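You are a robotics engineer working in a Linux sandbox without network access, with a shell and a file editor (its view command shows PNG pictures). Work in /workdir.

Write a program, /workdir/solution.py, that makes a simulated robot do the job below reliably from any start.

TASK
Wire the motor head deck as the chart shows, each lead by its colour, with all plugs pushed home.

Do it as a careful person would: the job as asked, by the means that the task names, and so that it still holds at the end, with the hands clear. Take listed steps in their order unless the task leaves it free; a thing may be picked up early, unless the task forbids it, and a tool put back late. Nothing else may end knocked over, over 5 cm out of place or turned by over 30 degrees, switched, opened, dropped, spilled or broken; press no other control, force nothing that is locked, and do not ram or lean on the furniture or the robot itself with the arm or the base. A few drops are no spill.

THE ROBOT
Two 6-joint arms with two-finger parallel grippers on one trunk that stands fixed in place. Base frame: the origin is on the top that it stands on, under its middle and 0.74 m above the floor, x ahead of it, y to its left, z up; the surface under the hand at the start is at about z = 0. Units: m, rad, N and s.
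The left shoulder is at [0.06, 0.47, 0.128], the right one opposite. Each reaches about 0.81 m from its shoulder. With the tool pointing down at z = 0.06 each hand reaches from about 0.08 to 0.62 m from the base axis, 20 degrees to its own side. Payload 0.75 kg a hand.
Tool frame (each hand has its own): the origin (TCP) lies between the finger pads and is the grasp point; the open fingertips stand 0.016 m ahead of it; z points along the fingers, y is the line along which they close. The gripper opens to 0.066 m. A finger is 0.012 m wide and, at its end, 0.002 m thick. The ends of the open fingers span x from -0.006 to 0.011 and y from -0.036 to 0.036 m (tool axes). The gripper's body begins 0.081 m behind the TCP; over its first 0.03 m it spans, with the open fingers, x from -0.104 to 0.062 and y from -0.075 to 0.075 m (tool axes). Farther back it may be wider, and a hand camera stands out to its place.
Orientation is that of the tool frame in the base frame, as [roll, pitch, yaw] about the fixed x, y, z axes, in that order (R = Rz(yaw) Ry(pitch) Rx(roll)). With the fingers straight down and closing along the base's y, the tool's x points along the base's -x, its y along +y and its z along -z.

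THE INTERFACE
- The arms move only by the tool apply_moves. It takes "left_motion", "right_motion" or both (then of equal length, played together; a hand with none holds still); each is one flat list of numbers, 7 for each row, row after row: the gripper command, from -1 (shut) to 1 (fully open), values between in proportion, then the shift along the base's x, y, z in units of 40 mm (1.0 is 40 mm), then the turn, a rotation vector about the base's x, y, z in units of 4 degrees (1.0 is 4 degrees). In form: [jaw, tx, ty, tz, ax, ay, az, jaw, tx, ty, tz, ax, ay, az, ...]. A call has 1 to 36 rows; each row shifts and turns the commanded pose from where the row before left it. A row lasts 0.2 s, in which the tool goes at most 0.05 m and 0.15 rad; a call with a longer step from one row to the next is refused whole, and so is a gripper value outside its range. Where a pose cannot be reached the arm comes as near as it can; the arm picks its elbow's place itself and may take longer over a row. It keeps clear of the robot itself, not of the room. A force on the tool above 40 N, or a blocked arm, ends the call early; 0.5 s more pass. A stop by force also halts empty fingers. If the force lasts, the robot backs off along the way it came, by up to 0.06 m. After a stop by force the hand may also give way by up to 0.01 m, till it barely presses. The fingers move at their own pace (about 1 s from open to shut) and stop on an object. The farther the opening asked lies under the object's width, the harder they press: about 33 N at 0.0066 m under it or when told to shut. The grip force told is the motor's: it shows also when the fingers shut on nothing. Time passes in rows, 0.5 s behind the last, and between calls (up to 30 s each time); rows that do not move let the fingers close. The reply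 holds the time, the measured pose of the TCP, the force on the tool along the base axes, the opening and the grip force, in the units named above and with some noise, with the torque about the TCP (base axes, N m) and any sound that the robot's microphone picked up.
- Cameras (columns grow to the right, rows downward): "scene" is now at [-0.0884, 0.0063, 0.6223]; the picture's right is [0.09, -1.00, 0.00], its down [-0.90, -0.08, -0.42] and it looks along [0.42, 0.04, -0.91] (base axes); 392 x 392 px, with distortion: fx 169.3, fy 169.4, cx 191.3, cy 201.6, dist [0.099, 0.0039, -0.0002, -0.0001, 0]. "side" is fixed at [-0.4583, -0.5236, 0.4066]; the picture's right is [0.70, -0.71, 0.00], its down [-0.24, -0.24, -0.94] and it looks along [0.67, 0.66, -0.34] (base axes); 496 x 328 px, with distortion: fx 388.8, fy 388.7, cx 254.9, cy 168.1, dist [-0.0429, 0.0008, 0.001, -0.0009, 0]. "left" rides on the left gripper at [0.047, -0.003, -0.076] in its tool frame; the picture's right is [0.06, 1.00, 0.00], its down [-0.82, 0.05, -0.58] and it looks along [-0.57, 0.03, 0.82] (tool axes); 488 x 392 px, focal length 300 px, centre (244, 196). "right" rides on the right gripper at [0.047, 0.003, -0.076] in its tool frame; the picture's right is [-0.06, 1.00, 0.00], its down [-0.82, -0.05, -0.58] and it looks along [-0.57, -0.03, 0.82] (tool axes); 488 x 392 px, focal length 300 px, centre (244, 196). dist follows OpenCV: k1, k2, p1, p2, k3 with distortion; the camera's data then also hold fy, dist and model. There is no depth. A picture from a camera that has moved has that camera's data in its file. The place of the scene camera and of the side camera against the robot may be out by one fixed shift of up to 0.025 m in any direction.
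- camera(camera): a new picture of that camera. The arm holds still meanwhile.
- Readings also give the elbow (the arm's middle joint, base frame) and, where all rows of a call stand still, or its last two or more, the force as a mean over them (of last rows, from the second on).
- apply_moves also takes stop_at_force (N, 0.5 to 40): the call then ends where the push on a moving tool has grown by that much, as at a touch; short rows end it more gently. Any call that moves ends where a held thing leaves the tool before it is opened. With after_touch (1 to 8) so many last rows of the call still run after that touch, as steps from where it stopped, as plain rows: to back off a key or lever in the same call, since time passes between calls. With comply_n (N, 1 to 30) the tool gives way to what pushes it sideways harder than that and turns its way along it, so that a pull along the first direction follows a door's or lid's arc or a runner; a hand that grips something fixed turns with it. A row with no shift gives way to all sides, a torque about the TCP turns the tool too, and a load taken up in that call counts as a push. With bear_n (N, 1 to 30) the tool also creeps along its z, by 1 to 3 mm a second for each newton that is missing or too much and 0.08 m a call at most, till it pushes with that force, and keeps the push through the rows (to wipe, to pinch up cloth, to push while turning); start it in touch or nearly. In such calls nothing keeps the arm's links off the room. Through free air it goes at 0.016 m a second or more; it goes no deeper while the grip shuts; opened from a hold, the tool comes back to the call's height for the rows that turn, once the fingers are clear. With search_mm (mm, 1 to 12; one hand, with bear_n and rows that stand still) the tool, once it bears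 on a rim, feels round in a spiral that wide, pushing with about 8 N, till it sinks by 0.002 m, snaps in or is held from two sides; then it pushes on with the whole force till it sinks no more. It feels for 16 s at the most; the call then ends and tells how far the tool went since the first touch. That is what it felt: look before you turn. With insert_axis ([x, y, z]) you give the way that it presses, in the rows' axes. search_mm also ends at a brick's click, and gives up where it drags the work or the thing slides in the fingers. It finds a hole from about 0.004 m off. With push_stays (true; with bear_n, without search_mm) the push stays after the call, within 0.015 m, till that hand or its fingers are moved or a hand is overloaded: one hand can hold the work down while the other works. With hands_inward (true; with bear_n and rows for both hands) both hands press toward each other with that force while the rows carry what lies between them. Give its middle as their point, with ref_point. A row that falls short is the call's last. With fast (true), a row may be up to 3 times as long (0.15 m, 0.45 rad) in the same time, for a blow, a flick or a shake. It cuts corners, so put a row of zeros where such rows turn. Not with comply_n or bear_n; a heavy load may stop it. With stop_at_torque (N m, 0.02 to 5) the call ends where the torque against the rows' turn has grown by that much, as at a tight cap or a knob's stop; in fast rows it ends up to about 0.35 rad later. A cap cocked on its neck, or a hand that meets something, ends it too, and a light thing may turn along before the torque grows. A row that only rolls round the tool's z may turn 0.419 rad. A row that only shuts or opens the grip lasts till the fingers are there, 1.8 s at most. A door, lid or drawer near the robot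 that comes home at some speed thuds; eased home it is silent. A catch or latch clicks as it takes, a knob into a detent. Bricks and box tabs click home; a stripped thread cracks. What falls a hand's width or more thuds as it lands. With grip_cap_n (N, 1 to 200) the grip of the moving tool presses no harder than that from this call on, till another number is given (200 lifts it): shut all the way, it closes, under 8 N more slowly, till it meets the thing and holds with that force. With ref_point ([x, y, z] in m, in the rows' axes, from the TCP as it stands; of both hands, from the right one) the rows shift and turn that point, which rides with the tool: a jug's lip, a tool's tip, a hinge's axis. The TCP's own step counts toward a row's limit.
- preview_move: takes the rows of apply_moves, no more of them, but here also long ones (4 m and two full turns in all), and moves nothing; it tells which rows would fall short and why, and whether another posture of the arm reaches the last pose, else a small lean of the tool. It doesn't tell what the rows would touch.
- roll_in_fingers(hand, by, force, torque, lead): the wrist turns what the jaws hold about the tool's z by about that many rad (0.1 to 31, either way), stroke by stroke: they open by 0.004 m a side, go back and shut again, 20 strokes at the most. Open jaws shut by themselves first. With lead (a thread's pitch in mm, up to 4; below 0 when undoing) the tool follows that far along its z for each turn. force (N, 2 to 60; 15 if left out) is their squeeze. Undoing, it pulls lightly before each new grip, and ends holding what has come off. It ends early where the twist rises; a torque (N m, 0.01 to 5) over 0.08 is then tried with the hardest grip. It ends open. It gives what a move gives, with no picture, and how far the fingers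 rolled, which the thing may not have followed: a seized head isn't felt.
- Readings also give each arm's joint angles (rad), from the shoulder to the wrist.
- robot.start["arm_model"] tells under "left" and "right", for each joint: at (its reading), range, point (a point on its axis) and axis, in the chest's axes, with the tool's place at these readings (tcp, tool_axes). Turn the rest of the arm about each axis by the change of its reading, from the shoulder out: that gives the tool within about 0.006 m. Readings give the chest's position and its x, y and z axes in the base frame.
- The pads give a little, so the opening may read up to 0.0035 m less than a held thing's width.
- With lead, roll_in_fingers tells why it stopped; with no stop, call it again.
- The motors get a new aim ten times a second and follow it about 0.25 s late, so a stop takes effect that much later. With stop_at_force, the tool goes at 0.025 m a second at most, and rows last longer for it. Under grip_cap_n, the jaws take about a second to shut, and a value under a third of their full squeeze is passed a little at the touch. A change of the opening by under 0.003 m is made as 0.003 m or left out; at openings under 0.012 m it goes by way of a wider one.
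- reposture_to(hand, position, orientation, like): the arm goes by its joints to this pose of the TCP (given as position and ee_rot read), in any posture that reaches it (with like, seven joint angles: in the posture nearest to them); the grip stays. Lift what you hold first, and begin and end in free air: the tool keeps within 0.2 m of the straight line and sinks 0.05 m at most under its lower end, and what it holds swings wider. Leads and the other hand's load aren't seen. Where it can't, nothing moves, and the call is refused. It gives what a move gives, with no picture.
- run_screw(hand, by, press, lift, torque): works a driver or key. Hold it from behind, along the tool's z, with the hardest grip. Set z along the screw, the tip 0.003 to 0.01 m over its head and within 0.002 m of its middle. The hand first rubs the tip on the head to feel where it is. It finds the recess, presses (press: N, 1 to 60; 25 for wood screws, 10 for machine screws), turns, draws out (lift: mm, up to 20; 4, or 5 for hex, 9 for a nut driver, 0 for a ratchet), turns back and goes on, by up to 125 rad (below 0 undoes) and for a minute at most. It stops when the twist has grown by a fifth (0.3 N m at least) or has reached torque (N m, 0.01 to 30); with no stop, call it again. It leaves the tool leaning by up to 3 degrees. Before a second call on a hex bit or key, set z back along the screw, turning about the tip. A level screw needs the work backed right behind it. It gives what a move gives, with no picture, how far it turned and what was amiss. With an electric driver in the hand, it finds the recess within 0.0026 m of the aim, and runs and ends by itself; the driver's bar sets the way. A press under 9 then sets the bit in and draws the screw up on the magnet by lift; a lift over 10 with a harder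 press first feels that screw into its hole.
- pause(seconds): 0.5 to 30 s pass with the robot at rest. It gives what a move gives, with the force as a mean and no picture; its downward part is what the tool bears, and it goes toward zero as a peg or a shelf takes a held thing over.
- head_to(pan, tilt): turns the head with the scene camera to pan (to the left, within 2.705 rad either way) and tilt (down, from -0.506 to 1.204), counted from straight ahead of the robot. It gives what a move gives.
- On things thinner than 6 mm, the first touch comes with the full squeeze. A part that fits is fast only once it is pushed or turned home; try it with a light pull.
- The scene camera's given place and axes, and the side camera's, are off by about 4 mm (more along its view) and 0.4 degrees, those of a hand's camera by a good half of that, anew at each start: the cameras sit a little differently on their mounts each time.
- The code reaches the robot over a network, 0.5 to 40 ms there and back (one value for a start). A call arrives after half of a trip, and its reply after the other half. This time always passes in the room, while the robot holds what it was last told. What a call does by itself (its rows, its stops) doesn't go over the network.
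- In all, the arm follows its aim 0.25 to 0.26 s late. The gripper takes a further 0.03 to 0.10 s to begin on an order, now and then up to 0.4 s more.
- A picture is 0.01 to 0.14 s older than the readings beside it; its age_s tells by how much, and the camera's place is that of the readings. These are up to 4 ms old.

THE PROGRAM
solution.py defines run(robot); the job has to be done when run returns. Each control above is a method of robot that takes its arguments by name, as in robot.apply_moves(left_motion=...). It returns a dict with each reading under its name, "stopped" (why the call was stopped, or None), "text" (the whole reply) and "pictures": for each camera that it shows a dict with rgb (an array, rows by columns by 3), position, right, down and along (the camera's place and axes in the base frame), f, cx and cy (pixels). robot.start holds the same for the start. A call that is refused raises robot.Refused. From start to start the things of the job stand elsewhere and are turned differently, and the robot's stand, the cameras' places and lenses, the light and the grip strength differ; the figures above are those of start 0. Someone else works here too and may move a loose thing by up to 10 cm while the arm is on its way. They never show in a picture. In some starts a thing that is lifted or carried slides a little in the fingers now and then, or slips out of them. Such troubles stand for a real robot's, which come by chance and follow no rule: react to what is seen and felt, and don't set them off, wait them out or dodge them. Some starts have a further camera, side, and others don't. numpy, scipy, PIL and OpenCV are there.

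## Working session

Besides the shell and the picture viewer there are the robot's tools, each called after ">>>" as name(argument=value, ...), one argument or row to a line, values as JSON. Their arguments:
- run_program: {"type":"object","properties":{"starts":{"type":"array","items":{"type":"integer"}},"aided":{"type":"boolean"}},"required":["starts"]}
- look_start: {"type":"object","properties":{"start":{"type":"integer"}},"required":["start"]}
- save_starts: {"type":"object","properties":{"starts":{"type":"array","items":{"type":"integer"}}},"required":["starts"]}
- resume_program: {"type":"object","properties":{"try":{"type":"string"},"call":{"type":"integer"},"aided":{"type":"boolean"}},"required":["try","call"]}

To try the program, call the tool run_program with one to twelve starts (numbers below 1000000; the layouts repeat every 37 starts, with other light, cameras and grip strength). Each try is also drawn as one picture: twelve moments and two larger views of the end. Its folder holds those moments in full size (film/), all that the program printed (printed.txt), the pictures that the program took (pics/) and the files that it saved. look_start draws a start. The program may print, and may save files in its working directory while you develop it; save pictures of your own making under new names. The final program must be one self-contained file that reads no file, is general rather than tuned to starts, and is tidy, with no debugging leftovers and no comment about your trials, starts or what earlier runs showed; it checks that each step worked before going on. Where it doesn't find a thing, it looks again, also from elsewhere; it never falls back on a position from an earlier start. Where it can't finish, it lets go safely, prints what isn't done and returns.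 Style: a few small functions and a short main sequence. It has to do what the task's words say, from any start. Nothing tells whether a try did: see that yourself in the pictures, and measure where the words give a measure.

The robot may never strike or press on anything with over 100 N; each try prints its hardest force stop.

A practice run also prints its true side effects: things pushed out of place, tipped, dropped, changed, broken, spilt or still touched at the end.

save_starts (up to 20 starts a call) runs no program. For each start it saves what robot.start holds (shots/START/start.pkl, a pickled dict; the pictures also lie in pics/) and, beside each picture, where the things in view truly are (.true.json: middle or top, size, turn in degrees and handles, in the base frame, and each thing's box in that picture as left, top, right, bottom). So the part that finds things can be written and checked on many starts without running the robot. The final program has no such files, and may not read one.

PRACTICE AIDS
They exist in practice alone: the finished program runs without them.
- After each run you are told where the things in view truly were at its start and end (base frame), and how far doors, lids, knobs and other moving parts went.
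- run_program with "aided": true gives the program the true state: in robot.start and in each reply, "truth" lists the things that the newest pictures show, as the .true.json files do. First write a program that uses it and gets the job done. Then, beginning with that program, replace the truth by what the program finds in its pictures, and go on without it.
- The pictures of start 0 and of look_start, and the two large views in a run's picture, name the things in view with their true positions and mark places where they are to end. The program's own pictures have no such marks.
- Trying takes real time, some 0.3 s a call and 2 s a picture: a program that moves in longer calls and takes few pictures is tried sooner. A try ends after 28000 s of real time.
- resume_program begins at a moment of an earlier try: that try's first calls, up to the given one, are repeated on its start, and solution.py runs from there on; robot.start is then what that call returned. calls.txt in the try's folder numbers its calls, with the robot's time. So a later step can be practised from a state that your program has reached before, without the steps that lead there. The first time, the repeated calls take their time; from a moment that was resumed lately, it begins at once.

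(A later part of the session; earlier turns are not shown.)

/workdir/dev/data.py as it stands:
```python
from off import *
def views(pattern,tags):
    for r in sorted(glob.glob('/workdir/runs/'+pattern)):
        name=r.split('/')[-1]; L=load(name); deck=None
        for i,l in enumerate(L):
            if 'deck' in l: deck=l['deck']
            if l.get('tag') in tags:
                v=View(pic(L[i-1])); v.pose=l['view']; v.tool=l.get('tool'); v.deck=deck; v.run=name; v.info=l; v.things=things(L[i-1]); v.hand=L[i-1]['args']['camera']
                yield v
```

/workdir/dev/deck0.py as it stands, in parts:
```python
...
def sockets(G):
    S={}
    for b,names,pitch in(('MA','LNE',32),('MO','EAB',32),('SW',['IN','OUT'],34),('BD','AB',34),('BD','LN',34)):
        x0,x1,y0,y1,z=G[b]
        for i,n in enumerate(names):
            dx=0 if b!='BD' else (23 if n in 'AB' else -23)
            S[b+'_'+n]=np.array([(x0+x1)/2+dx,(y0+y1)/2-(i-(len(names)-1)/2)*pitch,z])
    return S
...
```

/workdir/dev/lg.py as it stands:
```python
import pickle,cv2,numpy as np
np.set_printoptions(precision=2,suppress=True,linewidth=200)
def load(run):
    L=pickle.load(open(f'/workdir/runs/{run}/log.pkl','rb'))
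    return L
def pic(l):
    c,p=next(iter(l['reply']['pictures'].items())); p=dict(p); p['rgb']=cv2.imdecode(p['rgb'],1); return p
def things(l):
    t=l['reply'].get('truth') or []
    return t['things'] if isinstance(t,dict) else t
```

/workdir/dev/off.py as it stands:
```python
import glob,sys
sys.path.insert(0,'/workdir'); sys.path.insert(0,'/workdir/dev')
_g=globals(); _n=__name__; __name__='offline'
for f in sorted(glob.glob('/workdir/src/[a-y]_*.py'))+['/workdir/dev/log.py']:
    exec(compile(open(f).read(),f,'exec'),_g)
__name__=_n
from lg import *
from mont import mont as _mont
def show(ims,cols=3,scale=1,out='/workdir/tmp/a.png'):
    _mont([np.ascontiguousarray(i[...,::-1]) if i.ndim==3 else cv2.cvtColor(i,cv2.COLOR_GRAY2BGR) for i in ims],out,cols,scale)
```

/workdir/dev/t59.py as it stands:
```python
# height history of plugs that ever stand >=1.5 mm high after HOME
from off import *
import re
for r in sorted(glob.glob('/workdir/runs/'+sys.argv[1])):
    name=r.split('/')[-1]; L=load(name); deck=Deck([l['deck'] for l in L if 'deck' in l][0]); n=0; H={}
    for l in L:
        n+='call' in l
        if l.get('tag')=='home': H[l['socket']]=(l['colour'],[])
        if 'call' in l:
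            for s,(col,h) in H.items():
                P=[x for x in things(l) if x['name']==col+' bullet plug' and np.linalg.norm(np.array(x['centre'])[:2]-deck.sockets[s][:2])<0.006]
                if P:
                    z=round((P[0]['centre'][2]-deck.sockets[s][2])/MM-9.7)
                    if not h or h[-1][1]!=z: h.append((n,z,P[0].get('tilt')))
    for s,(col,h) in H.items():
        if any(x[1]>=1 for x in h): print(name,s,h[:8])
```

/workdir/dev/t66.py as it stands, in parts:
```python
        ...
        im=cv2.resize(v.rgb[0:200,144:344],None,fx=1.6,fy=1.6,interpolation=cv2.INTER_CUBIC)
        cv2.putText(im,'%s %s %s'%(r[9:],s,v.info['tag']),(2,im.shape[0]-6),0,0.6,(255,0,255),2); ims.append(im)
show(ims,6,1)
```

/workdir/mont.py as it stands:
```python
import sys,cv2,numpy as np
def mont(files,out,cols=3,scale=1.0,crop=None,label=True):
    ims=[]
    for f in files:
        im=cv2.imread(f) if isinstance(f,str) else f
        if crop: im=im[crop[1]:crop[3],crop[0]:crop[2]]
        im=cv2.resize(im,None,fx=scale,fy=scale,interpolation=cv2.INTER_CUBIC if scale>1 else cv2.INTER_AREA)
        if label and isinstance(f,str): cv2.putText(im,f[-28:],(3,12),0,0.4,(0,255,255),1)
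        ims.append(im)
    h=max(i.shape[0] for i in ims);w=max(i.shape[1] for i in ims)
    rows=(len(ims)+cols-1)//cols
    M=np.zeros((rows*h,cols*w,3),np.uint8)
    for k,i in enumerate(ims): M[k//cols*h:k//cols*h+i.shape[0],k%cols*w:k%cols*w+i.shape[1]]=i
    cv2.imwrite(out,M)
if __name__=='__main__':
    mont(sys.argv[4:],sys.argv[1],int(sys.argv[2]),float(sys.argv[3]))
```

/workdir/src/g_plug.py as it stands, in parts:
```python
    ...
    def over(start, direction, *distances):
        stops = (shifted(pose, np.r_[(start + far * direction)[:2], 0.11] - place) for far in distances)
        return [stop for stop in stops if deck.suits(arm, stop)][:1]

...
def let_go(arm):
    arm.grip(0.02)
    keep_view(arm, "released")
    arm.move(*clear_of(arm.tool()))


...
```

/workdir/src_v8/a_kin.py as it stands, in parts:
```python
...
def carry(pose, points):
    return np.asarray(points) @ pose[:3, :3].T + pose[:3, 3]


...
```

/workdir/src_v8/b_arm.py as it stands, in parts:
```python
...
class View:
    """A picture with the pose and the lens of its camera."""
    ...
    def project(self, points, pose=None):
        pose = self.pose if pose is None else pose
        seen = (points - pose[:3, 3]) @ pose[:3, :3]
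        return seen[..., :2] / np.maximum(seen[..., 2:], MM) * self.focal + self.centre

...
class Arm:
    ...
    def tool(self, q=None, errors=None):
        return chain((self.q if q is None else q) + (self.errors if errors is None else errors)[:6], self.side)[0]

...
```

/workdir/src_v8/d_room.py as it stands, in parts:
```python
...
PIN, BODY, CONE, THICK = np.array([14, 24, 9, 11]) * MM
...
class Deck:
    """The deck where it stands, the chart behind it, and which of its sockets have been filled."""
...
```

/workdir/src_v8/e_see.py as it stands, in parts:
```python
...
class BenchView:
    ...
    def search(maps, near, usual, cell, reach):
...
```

```bash
cd /workdir && cp -r src src_v8 && for r in 39 40 87; do echo == $r; grep -e TROUBLE -e FAILED -e '!' -e unplug -e detour -e ===== runs/043_start$r/notes.txt | grep -v "\[('heard', 'snap')\]$" | cut -c1-150; done; grep -c FAILED runs/043_*/notes.txt
```

```text
== 39
 103.1 #68 ===== black BOARD L misses 0
 169.5 #115 ===== black SWITCH OUT misses 0
 235.2 #162 ===== white BOARD B misses 0
 305.9 #222 ===== white MOTOR B misses 0
 363.8 #266 ===== red BOARD A misses 0
 426.7 #314 ===== red MOTOR A misses 0
 469.1 #341    ! stopped in row 1 (right hand): the force on the tool passed its limit at 40 N (the readings are from after the []
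 476.3 #345 TROUBLE the right arm was stopped on its way
 480.4 #347 ===== red MOTOR A misses 1
 550.1 #399 ===== brown MAINS L misses 0
 608.8 #444 ===== brown SWITCH IN misses 0
 671.3 #494 ===== blue MAINS N misses 0
 731.0 #538 ===== blue BOARD N misses 0
 816.0 #614 FAILED (array([297., -88.,  57.]), 75.0, 72)
 837.6 #629 TROUBLE the plug was not made out in the fingers
 841.0 #631 ===== blue BOARD N misses 1
 864.5 #646 TROUBLE the fingers may have caught a cord with the plug
 867.8 #648 ===== blue BOARD N misses 2
 882.8 #661 unplug [ 0.18 -0.62  1.42] 9.9
 885.0 #664    !  [('heard', 'pop')]
 934.8 #699 ===== blue BOARD N misses 0
 949.9 #712 unplug [ 1.76 -0.02  2.56] 9.9
 952.1 #715    !  [('heard', 'pop')]
 999.8 #747 ===== blue BOARD N misses 0
1014.9 #760 unplug [ 0.85 -0.28  1.25] 9.9
1017.2 #763    !  [('heard', 'pop')]
1064.0 #794 ===== blue BOARD N misses 0
1078.8 #807 unplug [-0.54 -0.74  1.85] 9.9
1081.1 #810    !  [('heard', 'pop')]
1127.6 #840 ===== blue BOARD N misses 0
1142.7 #853 unplug [-0.18 -0.32  3.82] 9.9
1144.9 #856    !  [('heard', 'pop')]
1192.0 #887 ===== blue BOARD N misses 0
1204.7 #897 unplug [-0.42 -0.15  0.33] 9.9
1206.9 #900    !  [('heard', 'pop')]
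1264.8 #946 ===== green MOTOR E misses 0
1322.2 #990 ===== green MAINS E misses 0
1433.4 #1083 ===== blue BOARD N misses 0
1448.7 #1096 unplug [-0.54 -1.1  -0.08] 10.0
1451.0 #1099    !  [('heard', 'pop')]
1498.8 #1131 ===== blue BOARD N misses 0
1518.0 #1146 TROUBLE the fingers may have caught a cord with the plug
1521.3 #1148 ===== blue BOARD N misses 1
1536.9 #1161 unplug [0.65 0.27 2.53] 10.0
1539.1 #1164    !  [('heard', 'pop')]
1585.9 #1195 ===== blue BOARD N misses 0
1600.8 #1208 unplug [-0.17  0.31  1.4 ] 10.0
1603.0 #1211    !  [('heard', 'pop')]
1649.0 #1241 ===== blue BOARD N misses 0
1662.6 #1252 unplug [ 0.71 -0.66  0.39] 9.9
1664.9 #1255    !  [('heard', 'pop')]
1710.7 #1284 ===== blue BOARD N misses 0
1725.2 #1297 unplug [1.13 0.23 4.29] 9.9
1727.4 #1300    !  [('heard', 'pop')]
1773.5 #1330 ===== blue BOARD N misses 0
1788.2 #1343 unplug [ 0.62 -0.87  2.42] 10.0
1790.4 #1346    !  [('heard', 'pop')]
1837.2 #1377 ===== blue BOARD N misses 0
1860.0 #1391 TROUBLE the fingers may have caught a cord with the plug
1863.8 #1393 ===== blue BOARD N misses 1
1883.5 #1406 TROUBLE the fingers may have caught a cord with the plug
1925.1 #1442 ===== blue BOARD N misses 2
== 40
  99.5 #66 ===== black BOARD L misses 0
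 165.2 #115 ===== black SWITCH OUT misses 0
 227.8 #159 ===== red BOARD A misses 0
 289.3 #209 ===== red MOTOR A misses 0
 351.2 #257 ===== white BOARD B misses 0
 419.7 #315 ===== white MOTOR B misses 0
 484.1 #363 ===== brown MAINS L misses 0
 499.6 #377 TROUBLE the fingers may have caught a cord with the plug
 503.1 #379 ===== brown MAINS L misses 1
 524.1 #394 TROUBLE the fingers may have caught a cord with the plug
 527.9 #396 ===== brown MAINS L misses 2
 596.6 #441 ===== brown SWITCH IN misses 0
 608.9 #453 TROUBLE the fingers may have caught a cord with the plug
 612.3 #455 ===== brown SWITCH IN misses 1
 675.1 #500 ===== blue MAINS N misses 0
 743.1 #547 ===== blue BOARD N misses 0
 831.1 #629 FAILED (array([ 259., -140.,   64.]), 178.0, 8)
 846.4 #637 TROUBLE the plug does not sit in the fingers as needed
 849.7 #639 ===== blue BOARD N misses 1
 882.1 #662 TROUBLE the plug does not sit in the fingers as needed
 885.4 #664 ===== blue BOARD N misses 2
 917.2 #687 TROUBLE the plug does not sit in the fingers as needed
 920.5 #689 ===== blue BOARD N misses 3
 930.3 #696 unplug [-1.65  2.05  0.17] 10.0
 934.8 #702    !  [('heard', 'pop')]
 992.2 #737 ===== blue BOARD N misses 0
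1006.8 #750 unplug [2.05 1.98 0.14] 10.0
1011.3 #756    !  [('heard', 'pop')]
1067.9 #790 ===== blue BOARD N misses 0
1088.4 #806 TROUBLE the fingers met something beside it
1097.1 #809 ===== blue BOARD N misses 1
1112.1 #820 TROUBLE the fingers met something beside it
1121.1 #823 ===== blue BOARD N misses 2
1139.1 #837 TROUBLE the fingers met something beside it
1148.2 #840 ===== green MOTOR E misses 0
1206.0 #886 ===== green MAINS E misses 0
1221.8 #900    ! stopped in row 2 (left hand): the held thing left the tool; the commanded pose is now the measured one []
1225.1 #903 TROUBLE the left arm was stopped on its way
1228.7 #905 ===== green MAINS E misses 1
1330.5 #992 ===== blue BOARD N misses 3
1337.5 #996 unplug [ 0.46  1.95 -0.18] 10.0
1342.2 #1002    !  [('heard', 'pop')]
1398.0 #1035 ===== blue BOARD N misses 0
1413.1 #1048 unplug [ 0.23  2.42 -3.99] 10.0
1417.6 #1054    !  [('heard', 'pop')]
1475.6 #1088 ===== blue BOARD N misses 0
1488.6 #1098 unplug [-0.31  2.46 -1.61] 10.0
1493.1 #1104    !  [('heard', 'pop')]
1550.3 #1138 ===== blue BOARD N misses 0
== 87
  99.9 #66 ===== black BOARD L misses 0
 160.2 #114 ===== black SWITCH OUT misses 0
 173.6 #126 TROUBLE the fingers may have caught a cord with the plug
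 177.9 #128 ===== black SWITCH OUT misses 1
 246.2 #171 ===== red BOARD A misses 0
 317.4 #232 ===== red MOTOR A misses 0
 389.1 #290 ===== white BOARD B misses 0
 456.5 #344 ===== white MOTOR B misses 0
 520.3 #392 ===== blue MAINS N misses 0
 584.2 #438 ===== blue BOARD N misses 0
 618.0 #465 TROUBLE the plug does not sit in the fingers as needed
 621.3 #467 ===== blue BOARD N misses 1
 686.2 #512 ===== brown MAINS L misses 0
 746.2 #559 ===== brown SWITCH IN misses 0
 810.3 #606 ===== green MOTOR E misses 0
 868.3 #651 ===== green MAINS E misses 0
runs/043_start37/notes.txt:0
runs/043_start39/notes.txt:1
runs/043_start40/notes.txt:1
runs/043_start43/notes.txt:0
runs/043_start44/notes.txt:0
runs/043_start46/notes.txt:0
runs/043_start49/notes.txt:1
runs/043_start53/notes.txt:0
runs/043_start87/notes.txt:0
runs/043_start92/notes.txt:0
```

```bash
cd /workdir/dev && python3 t59.py '043_*' && cat > t97.py <<'EOF'
# over/entered/home/released crops of the last insertion at RUN:SOCKET
from data import *
ims=[]
for a in sys.argv[1:]:
    r,s=a.split(':'); s=s.replace('_',' '); V=[]; cur=None
    for v in views(r,['over','entered','home','released']):
        cur=v.info.get('socket',cur)
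        if cur==s: V.append(v)
    for v in V[-4:]:
        im=(255*(v.rgb/255.)**0.7).astype('u1')[0:260,144:344]
        im=cv2.resize(im,None,fx=1.1,fy=1.1,interpolation=cv2.INTER_CUBIC)
        cv2.putText(im,'%s %s %s'%(r[9:],s,v.info['tag']),(2,im.shape[0]-6),0,0.5,(255,0,255),2); ims.append(im)
show(ims,8,1)
EOF
python3 t97.py 043_start40:SWITCH_OUT 043_start46:BOARD_L 043_start43:MAINS_N 043_start39:BOARD_A 043_start92:BOARD_N 043_start44:BOARD_L
```

```text
043_start39 BOARD A [(309, 0, 1), (340, 1, 3)]
043_start40 SWITCH OUT [(154, 2, 0)]
043_start43 MAINS N [(483, 1, 2), (512, 2, 1)]
043_start46 BOARD L [(109, 2, 2)]
043_start92 BOARD N [(523, 0, 2), (612, 1, 2)]
```

View /workdir/tmp/a.png

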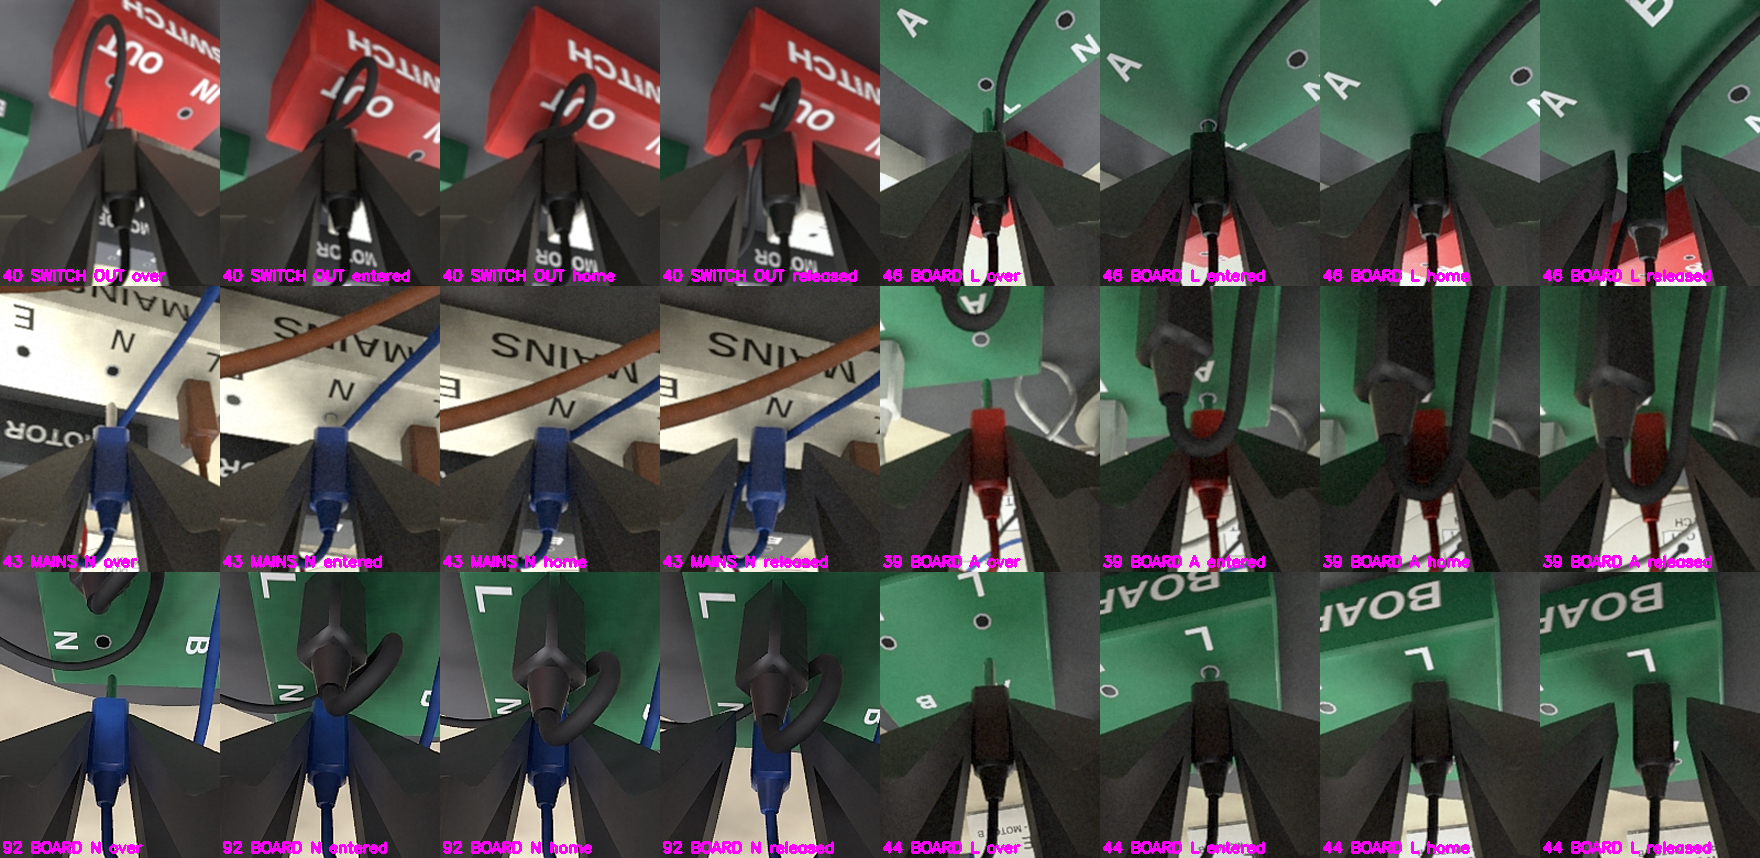

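```bash
cd /workdir && awk '{n=substr($2,2)+0; if(n>=538&&n<=800) print}' runs/043_start39/notes.txt | grep -v -e push -e probe | cut -c1-170 | head -64; cat dev/t80.py
```

```text
 731.0 #538 lane [107. 100.  93.] [-96.36 206.64]
 731.0 #538 ===== blue BOARD N misses 0
 731.0 #538 survey blue [(0.94, [-99.0, 206.0], 116, 0.0)]
 734.8 #542 blue hover 0.95 [-0.77 -1.6 ] 116 crowd 0.0
 738.6 #547 down [-2.99 -0.54 -5.71] lean 22
 740.8 #549 width 9.9
 753.2 #556 swing 107 [2.19 1.72 1.79] [ 1.5 -2.5 -1.2]
 756.4 #561 held 4.0 slant 31 slid [ 7.29  0.03 -2.35] true slant 31 dz 1.4
 757.7 #563 held 4.1 slant 31 slid [ 7.29  0.03 -2.35] true slant 31 dz 0.9
 759.1 #565 held 4.1 slant 31 slid [ 7.29  0.03 -2.35] true slant 31 dz 1.1
 759.1 #565 route 50
 759.1 #565 beyond []
 779.5 #571 over BOARD N 0.97 [-0.8 -0.4] (array([310., -89.,  81.]), 75.0, 0)
 816.0 #614 FAILED (array([297., -88.,  57.]), 75.0, 72)
 826.7 #622 held 2.0 slant 38 slid [-3.03 -1.29  0.85] true slant 45 dz 4.8
 828.0 #624 held 2.0 slant 46 slid [-2.18  1.28  0.32] true slant 44 dz 4.8
 829.4 #626 held 1.9 slant 36 slid [-2.04 -1.36 -0.02] true slant 45 dz 3.6
 837.6 #629 TROUBLE the plug was not made out in the fingers
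 841.0 #631 lane [107. 100.  93.] [-96.36 206.64]
 841.0 #631 ===== blue BOARD N misses 1
 841.0 #631 survey blue [(0.77, [-81.0, 185.0], -38, 0.36)]
 850.9 #636 blue hover 0.78 [ 0.22 -1.4 ] -36 crowd 0.42
 854.8 #641 down [-0.27  1.49 -0.57] lean 22
 856.2 #642 width 12.3
 864.5 #646 TROUBLE the fingers may have caught a cord with the plug
 867.8 #648 lane [107. 100.  93.] [-114.    197.45]
 867.8 #648 ===== blue BOARD N misses 2
 867.8 #648 survey blue [(0.8, [-86.0, 202.0], 6, 0.65)]
 869.5 #650 survey blue [(0.85, [-80.0, 202.0], 7, 0.63)]
 871.4 #652 survey blue [(0.81, [-85.0, 202.0], 6, 0.64)]
 873.4 #654 survey blue []
 882.8 #661 unplug [ 0.18 -0.62  1.42] 9.9
 885.0 #664    !  [('heard', 'pop')]
 885.7 #665 pulled (array([298.,  70.,  84.]), -80.0, 1)
 891.6 #669 held 5.6 slant 33 slid [ 2.3   0.12 -0.14] true slant 31 dz -0.1
 891.6 #669 route 70
 912.1 #676 over MAINS N 0.96 [-0.8 -0.4] (array([298.,  71.,  82.]), -79.0, 2)
 927.4 #690    !  [('heard', 'snap')]
 928.9 #693 HOME (array([298.,  71.,  51.]), -79.0, 1)
 934.8 #699 lane [107. 100.  93.] [-96.36 206.64]
 934.8 #699 ===== blue BOARD N misses 0
 934.8 #699 survey blue [(0.79, [-100.0, 139.0], 43, 0.53)]
 936.7 #701 survey blue [(0.79, [-100.0, 139.0], 45, 0.56)]
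 938.5 #703 survey blue [(0.81, [-100.0, 139.0], 43, 0.58)]
 941.0 #705 survey blue [(0.83, [-98.0, 139.0], 45, 0.57)]
 949.9 #712 unplug [ 1.76 -0.02  2.56] 9.9
 952.1 #715    !  [('heard', 'pop')]
 952.8 #716 pulled (array([302.,  73.,  87.]), -80.0, 0)
 958.7 #720 held 5.8 slant 32 slid [ 1.62 -0.    1.39] true slant 30 dz -0.3
 958.7 #720 route 70
 979.1 #727 over MAINS N 0.83 [-1.  -0.6] (array([297.,  71.,  83.]), -80.0, 2)
 992.3 #738    !  [('heard', 'snap')]
 993.8 #741 HOME (array([298.,  72.,  51.]), -79.0, 1)
 999.8 #747 lane [107. 100.  93.] [-96.36 206.64]
 999.8 #747 ===== blue BOARD N misses 0
 999.8 #747 survey blue [(0.8, [-102.0, 147.0], 39, 0.56)]
1001.5 #749 survey blue [(0.82, [-102.0, 146.0], 39, 0.65)]
1003.1 #751 survey blue [(0.81, [-102.0, 146.0], 39, 0.57)]
1005.2 #753 survey blue []
1014.9 #760 unplug [ 0.85 -0.28  1.25] 9.9
1017.2 #763    !  [('heard', 'pop')]
1017.9 #764 pulled (array([299.,  73.,  83.]), -80.0, 1)
1023.8 #768 held 5.5 slant 34 slid [0.4  0.29 0.01] true slant 31 dz -0.7
1023.8 #768 route 70
# all camera pictures between two calls, with call numbers
from off import *
L=load(sys.argv[1]); calls=[l for l in L if 'call' in l]; ims=[]
for n in range(int(sys.argv[2]),int(sys.argv[3])+1):
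    l=calls[n-1]
    if l['call']=='camera':
        im=View(pic(l)).rgb.copy(); im=(255*(im/255.)**0.75).astype('u1')
        cv2.putText(im,'#%d %s'%(n,l['args']['camera']),(4,384),0,0.7,(255,0,255),2); ims.append(im)
        print(n,[(t['name'][:5],(np.array(t['centre'])*1000).round().astype(int).tolist()) for t in things(l) if len(sys.argv)>4 and t['name'].startswith(sys.argv[4])])
show(ims,4,1)
```

```bash
cd /workdir && awk '{n=substr($2,2)+0; if(n>=547&&n<=840) print}' runs/043_start40/notes.txt | grep -v -e push  | cut -c1-150 | head -80
```

```text
 743.1 #547 lane [121. 107. 100.] [-96.36 206.64]
 743.1 #547 ===== blue BOARD N misses 0
 743.1 #547 survey blue [(0.94, [-125.0, 227.0], 109, 0.0)]
 746.8 #551 blue hover 0.95 [0.67 3.29] 109 crowd 0.0
 751.2 #556 down [ 0.28 -0.44 -0.82] lean 22
 752.5 #557 width 9.7
 764.0 #564 swing 121 [ 0.44 -1.08  0.  ] [ 0.2 -1.  -0.9]
 766.8 #569 held 5.5 slant 26 slid [-0.65  0.23 -1.54] true slant 25 dz -1.2
 766.8 #569 route -20
 766.8 #569 beyond []
 785.1 #574 over BOARD N 0.46 [-2. -4.] (array([ 258., -140.,   79.]), 178.0, 2)
 798.1 #584 probe NO  [ 0.95 -0.36  0.13] [ 1.31  0.26 -1.37] [-8.41 -2.88  4.8 ] [ 0.93  0.16 -0.61] [-7.29 -3.44  5.5 ] [ 1.13  0.18 -1.27] [-6.1 -3
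 801.8 #589 probe NO  [-0.5  -0.28 -0.32] [-1.36  0.03 -0.53] [ 2.91 -0.4  14.1 ] (array([ 258., -141.,   64.]), 178.0, 8)
 806.1 #595 probe NO  [-2.24  2.2   2.  ] [-0.18  3.91 -0.69] [ 0.07 -2.    9.  ] [-0.03  3.96 -0.85] [-2.51 -2.68  9.3 ] (array([ 254., -141.,   64.]
 809.7 #600 probe NO  [ 0.33 -1.54 -0.76] [ 0.31 -1.82 -0.94] [ 0.47  0.82 10.9 ] (array([ 260., -137.,   64.]), 178.0, 8)
 813.3 #605 probe NO  [-0.36 -0.54 -0.85] [-0.45 -0.8  -0.99] [0.36 1.11 8.4 ] (array([ 258., -140.,   64.]), 178.0, 8)
 817.3 #610 probe NO  [ 0.74  0.37 -0.74] [ 1.01  0.33 -0.8 ] [-4.44 -2.05  9.4 ] (array([ 259., -138.,   64.]), 178.0, 8)
 821.7 #616 probe NO  [-1.75  0.21  1.61] [-1.15 -0.03 -0.54] [5.16 1.17 7.3 ] [-1.2  -0.07 -0.83] [ 7.45  1.65 10.2 ] (array([ 257., -144.,   64.]), 
 826.4 #622 probe NO  [-3.99  0.36  4.36] [-2.97  0.52 -0.29] [ 1.14 -1.26  7.2 ] [-2.65  0.65 -0.7 ] [ 1.4  -0.05 12.5 ] (array([ 257., -139.,   64.]
 831.1 #628 probe NO  [-1.03 -1.13  2.55] [-0.57 -1.4  -0.86] [-0.5  -0.02 10.  ] [-0.46 -1.5  -0.84] [-0.88 -0.53 10.1 ] (array([ 259., -140.,   64.]
 831.1 #629 FAILED (array([ 259., -140.,   64.]), 178.0, 8)
 838.2 #634 held 5.2 slant 18 slid [-2.64  0.02  0.14] true slant 18 dz 0.5
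 846.4 #637 TROUBLE the plug does not sit in the fingers as needed
 849.7 #639 lane [121. 107. 100.] [-96.36 206.64]
 849.7 #639 ===== blue BOARD N misses 1
 849.7 #639 survey blue [(0.93, [-103.0, 179.0], 47, 0.0)]
 856.2 #643 blue hover 0.91 [1.76 4.58] 47 crowd 0.0
 858.4 #646 down [ 1.07 -0.23  1.86] lean 30
 859.8 #647 width 12.200000000000001
 870.7 #654 swing 121 [ 1.47 -0.08  1.74] [ 0.7 -1.7 -1.9]
 874.0 #659 held 5.5 slant 21 slid [-3.1   0.03 -0.56] true slant 20 dz -1.2
 882.1 #662 TROUBLE the plug does not sit in the fingers as needed
 885.4 #664 lane [121. 107. 100.] [-96.36 206.64]
 885.4 #664 ===== blue BOARD N misses 2
 885.4 #664 survey blue [(0.94, [-98.0, 181.0], 71, 0.0)]
 891.1 #668 blue hover 0.95 [1.4  3.23] 73 crowd 0.0
 893.3 #671 down [0.64 0.36 0.64] lean 22
 894.6 #672 width 10.0
 906.2 #679 swing 121 [ 0.33  2.46 -2.54] [-0.1 -1.7 -2.3]
 909.0 #684 held 5.3 slant 19 slid [-2.72  0.07  2.64] true slant 18 dz -1.5
 917.2 #687 TROUBLE the plug does not sit in the fingers as needed
 920.5 #689 lane [121. 107. 100.] [-96.36 206.64]
 920.5 #689 ===== blue BOARD N misses 3
 930.3 #696 unplug [-1.65  2.05  0.17] 10.0
 934.8 #702    !  [('heard', 'pop')]
 934.8 #702 pulled (array([248.,  23.,  85.]), -88.0, 2)
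 944.8 #707 held 4.0 slant 29 slid [-0.16  0.23 -1.43] true slant 31 dz 1.9
 946.0 #709 held 4.2 slant 28 slid [-0.02  0.11 -1.42] true slant 31 dz 2.0
 947.4 #711 held 4.6 slant 31 slid [ 0.29  0.22 -2.53] true slant 31 dz 1.3
 947.4 #711 route 70
 971.9 #718 over MAINS N 0.96 [0.2 2.2] (array([248.,  19.,  78.]), -88.0, 0)
 982.8 #725 probe YES [-0.09 -0.35 -0.61] [-0.15 -0.49 -4.52] [-1.94  3.3   6.3 ] [-0.19 -0.7  -6.29] [-0.69  2.24  7.6 ] (array([248.,  22.,  57.]), 
 984.2 #728    !  [('heard', 'snap')]
 985.7 #731 HOME (array([248.,  22.,  50.]), -89.0, 1)
 992.2 #737 lane [121. 107. 100.] [-96.36 206.64]
 992.2 #737 ===== blue BOARD N misses 0
 992.2 #737 survey blue []
 993.7 #739 survey blue []
 995.3 #741 survey blue []
 997.7 #743 survey blue []
1006.8 #750 unplug [2.05 1.98 0.14] 10.0
1011.3 #756    !  [('heard', 'pop')]
1011.3 #756 pulled (array([251.,  20.,  83.]), -87.0, 3)
1021.1 #761 held 4.6 slant 33 slid [0.59 0.24 0.66] true slant 32 dz 0.1
1022.4 #763 held 5.4 slant 33 slid [ 1.07 -0.02  0.02] true slant 32 dz -0.2
1022.4 #763 route 70
1047.6 #771 over MAINS N 0.96 [1.  2.2] (array([249.,  21.,  80.]), -86.0, 2)
1058.7 #778 probe YES [-0.8  -0.27  0.05] [ 0.4  -0.19 -4.28] [-1.17  2.66  7.1 ] [-0.09 -0.5  -6.29] [ 1.17 -0.66  9.9 ] (array([247.,  22.,  56.]), 
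1060.2 #781    !  [('heard', 'snap')]
1061.7 #784 HOME (array([248.,  22.,  50.]), -87.0, 2)
1067.9 #790 lane [121. 107. 100.] [-96.36 206.64]
1067.9 #790 ===== blue BOARD N misses 0
1067.9 #790 survey blue [(0.73, [-112.0, 126.0], -13, 0.56)]
1069.5 #792 survey blue []
1071.2 #794 survey blue [(0.85, [-111.0, 130.0], -11, 0.38)]
1081.2 #799 blue hover 0.85 [1.22 1.33] -9 crowd 0.31
1084.9 #804 down [  6.77   0.31 -12.11] lean 30
1088.4 #806 TROUBLE the fingers met something beside it
1097.1 #809 lane [121. 107. 100.] [-96.36 206.64]
1097.1 #809 ===== blue BOARD N misses 1
```

```bash
cd /workdir/dev && cat > t98.py <<'EOF'
# chosen camera pictures: RUN:n,n,n ...
from off import *
ims=[]
for a in sys.argv[1:]:
    r,ns=a.split(':'); L=load(r); calls=[l for l in L if 'call' in l]
    for n in map(int,ns.split(',')):
        while calls[n-1]['call']!='camera': n-=1
        im=View(pic(calls[n-1])).rgb.copy(); im=(255*(im/255.)**0.75).astype('u1')
        cv2.putText(im,'%s #%d'%(r[4:],n),(4,384),0,0.7,(255,0,255),2); ims.append(im)
show(ims,4,0.9)
EOF
python3 t98.py 043_start39:542,561,571,614,631,648,699,747 043_start40:574,629,737,790; grep -A14 "#571 over" ../runs/043_start39/notes.txt | cut -c1-330
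```

```text
 779.5 #571 over BOARD N 0.97 [-0.8 -0.4] (array([310., -89.,  81.]), 75.0, 0)
 789.8 #577 probe NO  [ 1.15  0.16 -0.09] [ 1.49  0.12 -0.18] [ 2.71 -4.2  10.4 ] (array([309., -90.,  64.]), 74.0, 4)
 794.5 #583 probe NO  [0.08 0.05 1.37] [ 1.26 -0.72 -0.04] [0.26 2.27 8.6 ] [ 1.14 -0.89 -0.35] [-2.38  4.51 10.6 ] (array([309., -89.,  64.]), 74.0, 6)
 798.2 #588 probe NO  [ 0.26  1.16 -0.28] [ 0.58  1.64 -0.57] [ 1.6  -1.51 10.5 ] (array([311., -92.,  64.]), 74.0, 8)
 802.5 #594 probe NO  [-1.29 -0.63  2.7 ] [-1.36 -0.7  -1.31] [ 1.04 -2.09  2.9 ] [-1.38 -0.38 -1.18] [ 2.41 -2.83  8.  ] (array([311., -90.,  64.]), 74.0, 9)
 806.9 #600 probe NO  [-0.02  1.77 -0.47] [ 1.34  1.8  -0.73] [-2.53  2.9   7.1 ] [ 2.57  1.88 -1.17] [-2.41  3.56  7.7 ] (array([308., -92.,  64.]), 74.0, 10)
 813.5 #609 probe YES [-0.54  0.9   5.16] [ 1.15 -0.99 -1.61] [ 1.8  -3.95  2.6 ] [ 2.08 -1.2  -1.8 ] [ 0.96 -3.58  4.1 ] [ 3.12 -1.04 -2.27] [ 2.38 -4.51  6.1 ] [ 8.36  0.46 -4.64] [ 4.79 -4.52 10.4 ] [ 18.47   2.22 -15.86] [ 2.23 -1.53  4.7 ] (array([300., -89.,  55.]), 79.0, 52)
 814.5 #611 push [-0. -0. -8.] [-20.53   6.42 -17.93] [-1.2  5.6  1. ]
 815.2 #612 push [ -0.6   2.8 -15. ] [-24.6    8.73 -24.68] [-1.3  0.7  3.2]
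 816.0 #614 FAILED (array([297., -88.,  57.]), 75.0, 72)
 826.7 #622 held 2.0 slant 38 slid [-3.03 -1.29  0.85] true slant 45 dz 4.8
 828.0 #624 held 2.0 slant 46 slid [-2.18  1.28  0.32] true slant 44 dz 4.8
 829.4 #626 held 1.9 slant 36 slid [-2.04 -1.36 -0.02] true slant 45 dz 3.6
 837.6 #629 TROUBLE the plug was not made out in the fingers
 841.0 #631 lane [107. 100.  93.] [-96.36 206.64]
```

View /workdir/tmp/a.png

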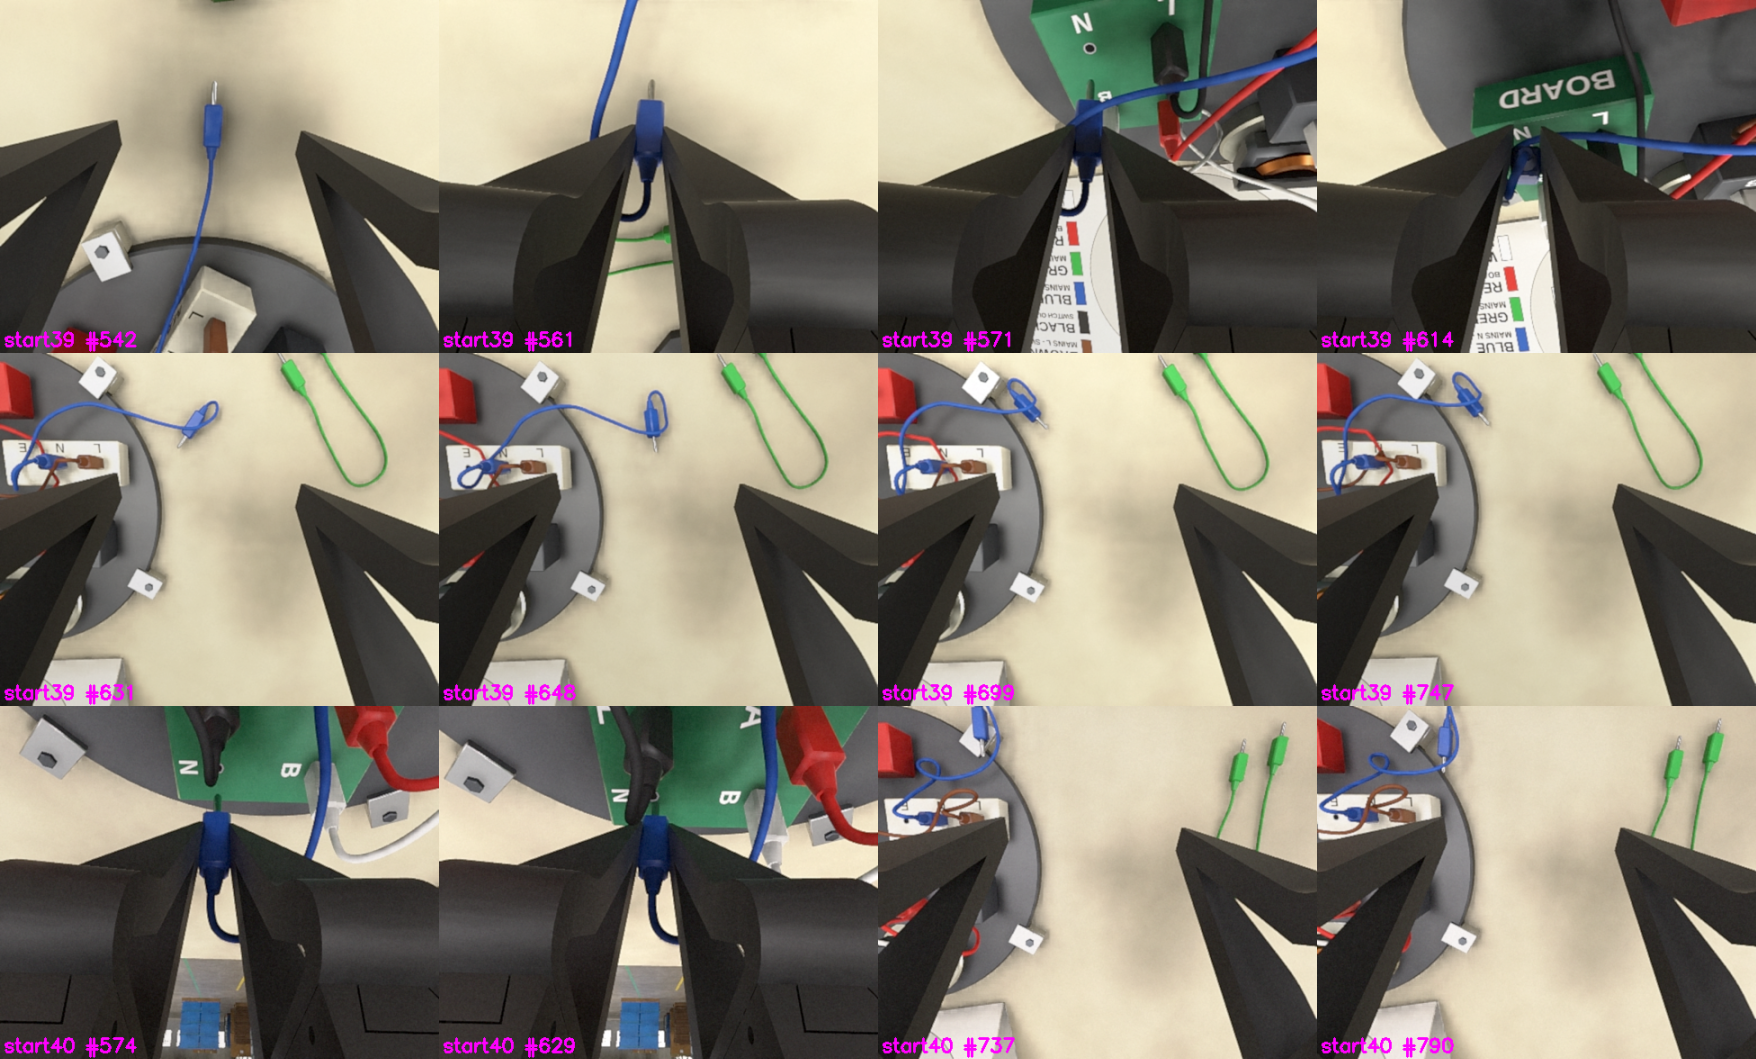

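```bash
cd /workdir/dev && cat > t99.py <<'EOF'
import re,glob,collections,numpy as np
T=collections.defaultdict(list); S=[]
for f in sorted(glob.glob('/workdir/runs/03[078]_*/notes.txt')+glob.glob('/workdir/runs/043_*/notes.txt')):
    ang=None
    for l in open(f):
        if '=====' in l: sock=' '.join(l.split()[4:6]); first=True
        if ' swing ' in l: ang=int(l.split()[3]) if first else None; first=False
        m=re.search(r'held (\S+) slant (\S+) slid \[\s*(\S+).*?(?:true slant (\S+))?(?: dz \S+|None)$',l.strip())
        if m and ang is not None and float(m[1])>4:
            T[sock].append((int(m[2]),ang)); S.append(float(m[3])); ang=None
for s,v in sorted(T.items()):
    a=np.array(v); print('%-11s n%3d med %d  '%(s,len(a),np.median(a[:,0])),' '.join('%d@%d'%(x,abs(y)) for x,y in sorted(v)[:7]),'...',' '.join('%d@%d'%(x,abs(y)) for x,y in sorted(v)[-4:]))
A=np.array([x for s,v in T.items() for x in v if 'MOTOR' not in s])
for ang in sorted(set(A[:,1])): x=A[A[:,1]==ang,0]; print(ang,len(x),'mean %.1f sd %.1f'%(x.mean(),x.std()))
print('slid',np.percentile(S,[0,1,5,50,95,99,100]))
EOF
python3 t99.py
```

```text
BOARD A     n 39 med 36   26@72 27@72 28@72 29@72 29@72 29@72 31@72 ... 47@72 48@72 49@72 51@72
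BOARD B     n 38 med 34   26@79 27@79 27@79 28@79 29@79 29@79 29@79 ... 44@79 44@79 47@79 51@79
BOARD L     n 38 med 29   22@128 23@128 23@114 23@100 24@128 24@121 24@100 ... 33@114 34@121 36@128 36@121
BOARD N     n 48 med 26   16@121 18@107 18@107 19@107 19@121 21@107 21@121 ... 31@121 33@121 33@121 34@121
MAINS E     n 37 med 26   21@79 21@79 21@79 22@79 22@79 22@79 22@79 ... 34@79 34@79 36@79 36@79
MAINS L     n 38 med 27   16@107 19@107 22@107 22@121 23@107 23@121 24@107 ... 32@107 32@107 32@107 33@107
MAINS N     n 37 med 28   21@107 21@121 22@107 23@107 23@121 23@121 24@107 ... 31@121 32@107 33@107 34@121
MOTOR A     n 42 med 32   19@72 21@72 22@72 24@72 24@72 26@72 26@72 ... 52@72 54@72 56@72 57@72
MOTOR B     n 39 med 31   21@79 22@79 24@79 24@79 26@79 26@79 26@79 ... 41@79 43@79 51@79 52@79
MOTOR E     n 38 med 31   22@79 23@79 24@79 26@79 27@79 27@79 28@79 ... 38@79 38@79 41@79 42@79
SWITCH IN   n 38 med 24   17@107 18@107 18@107 21@107 21@107 21@107 21@107 ... 29@107 31@107 33@107 34@107
SWITCH OUT  n 42 med 26   13@100 18@114 18@100 19@114 19@114 21@128 21@114 ... 31@114 32@128 34@128 34@121
-128 27 mean 27.1 sd 3.5
-121 15 mean 29.0 sd 4.2
-114 28 mean 26.3 sd 4.4
-100 10 mean 23.5 sd 5.0
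-79 38 mean 35.8 sd 6.2
-72 39 mean 37.2 sd 6.3
79 37 mean 26.9 sd 4.2
93 1 mean 23.0 sd 0.0
100 2 mean 27.5 sd 1.5
107 101 mean 26.1 sd 4.1
121 57 mean 26.0 sd 3.8
slid [-6.58   -5.2823 -3.847  -1.745   0.7545  3.9962  7.29  ]
```

```bash
cd /workdir/dev && cat > t100.py <<'EOF'
# montage of all 'entered' crops, centred on the plug's foot
from data import *
ims=[]; D=[]
for pat in sys.argv[1].split(','):
  for r in sorted(glob.glob('/workdir/runs/'+pat)):
    name=r.split('/')[-1]; over=None
    for v in views(name,['over','entered']):
        if v.info['tag']=='over': over=v; continue
        held=over.info['held']; v.held=held; v.socket=over.info['socket']; v.colour=over.info['colour']; v.place=Deck(v.deck).sockets[v.socket]
        D.append(dict(run=name,socket=v.socket,colour=v.colour,held=held,tool=v.tool,pose=v.pose,rgb=v.rgb,focal=v.focal,centre=v.centre,place=v.place))
        u,w=v.project(carry(v.tool@held,-PIN*X)).round().astype(int)
        im=(255*(v.rgb/255.)**0.7).astype('u1'); im=cv2.copyMakeBorder(im,60,0,0,0,0)[w+60-50:w+60+45,u-50:u+50].copy()
        cv2.putText(im,str(len(D)-1),(2,12),0,0.45,(255,0,255),2); ims.append(im)
pickle.dump(D,open('../tmp/entered.pkl','wb')); print(len(D))
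print([(i,d['run'],d['socket']) for i,d in enumerate(D) if (d['run'][4:],d['socket']) in [('start40','SWITCH OUT'),('start46','BOARD L'),('start43','MAINS N')]])
show(ims,15,1.25)
EOF
python3 t100.py '043_*,039_*,04[012]_*'
```

```text
146
[(38, '043_start40', 'SWITCH OUT'), (62, '043_start43', 'MAINS N'), (78, '043_start46', 'BOARD L')]
```

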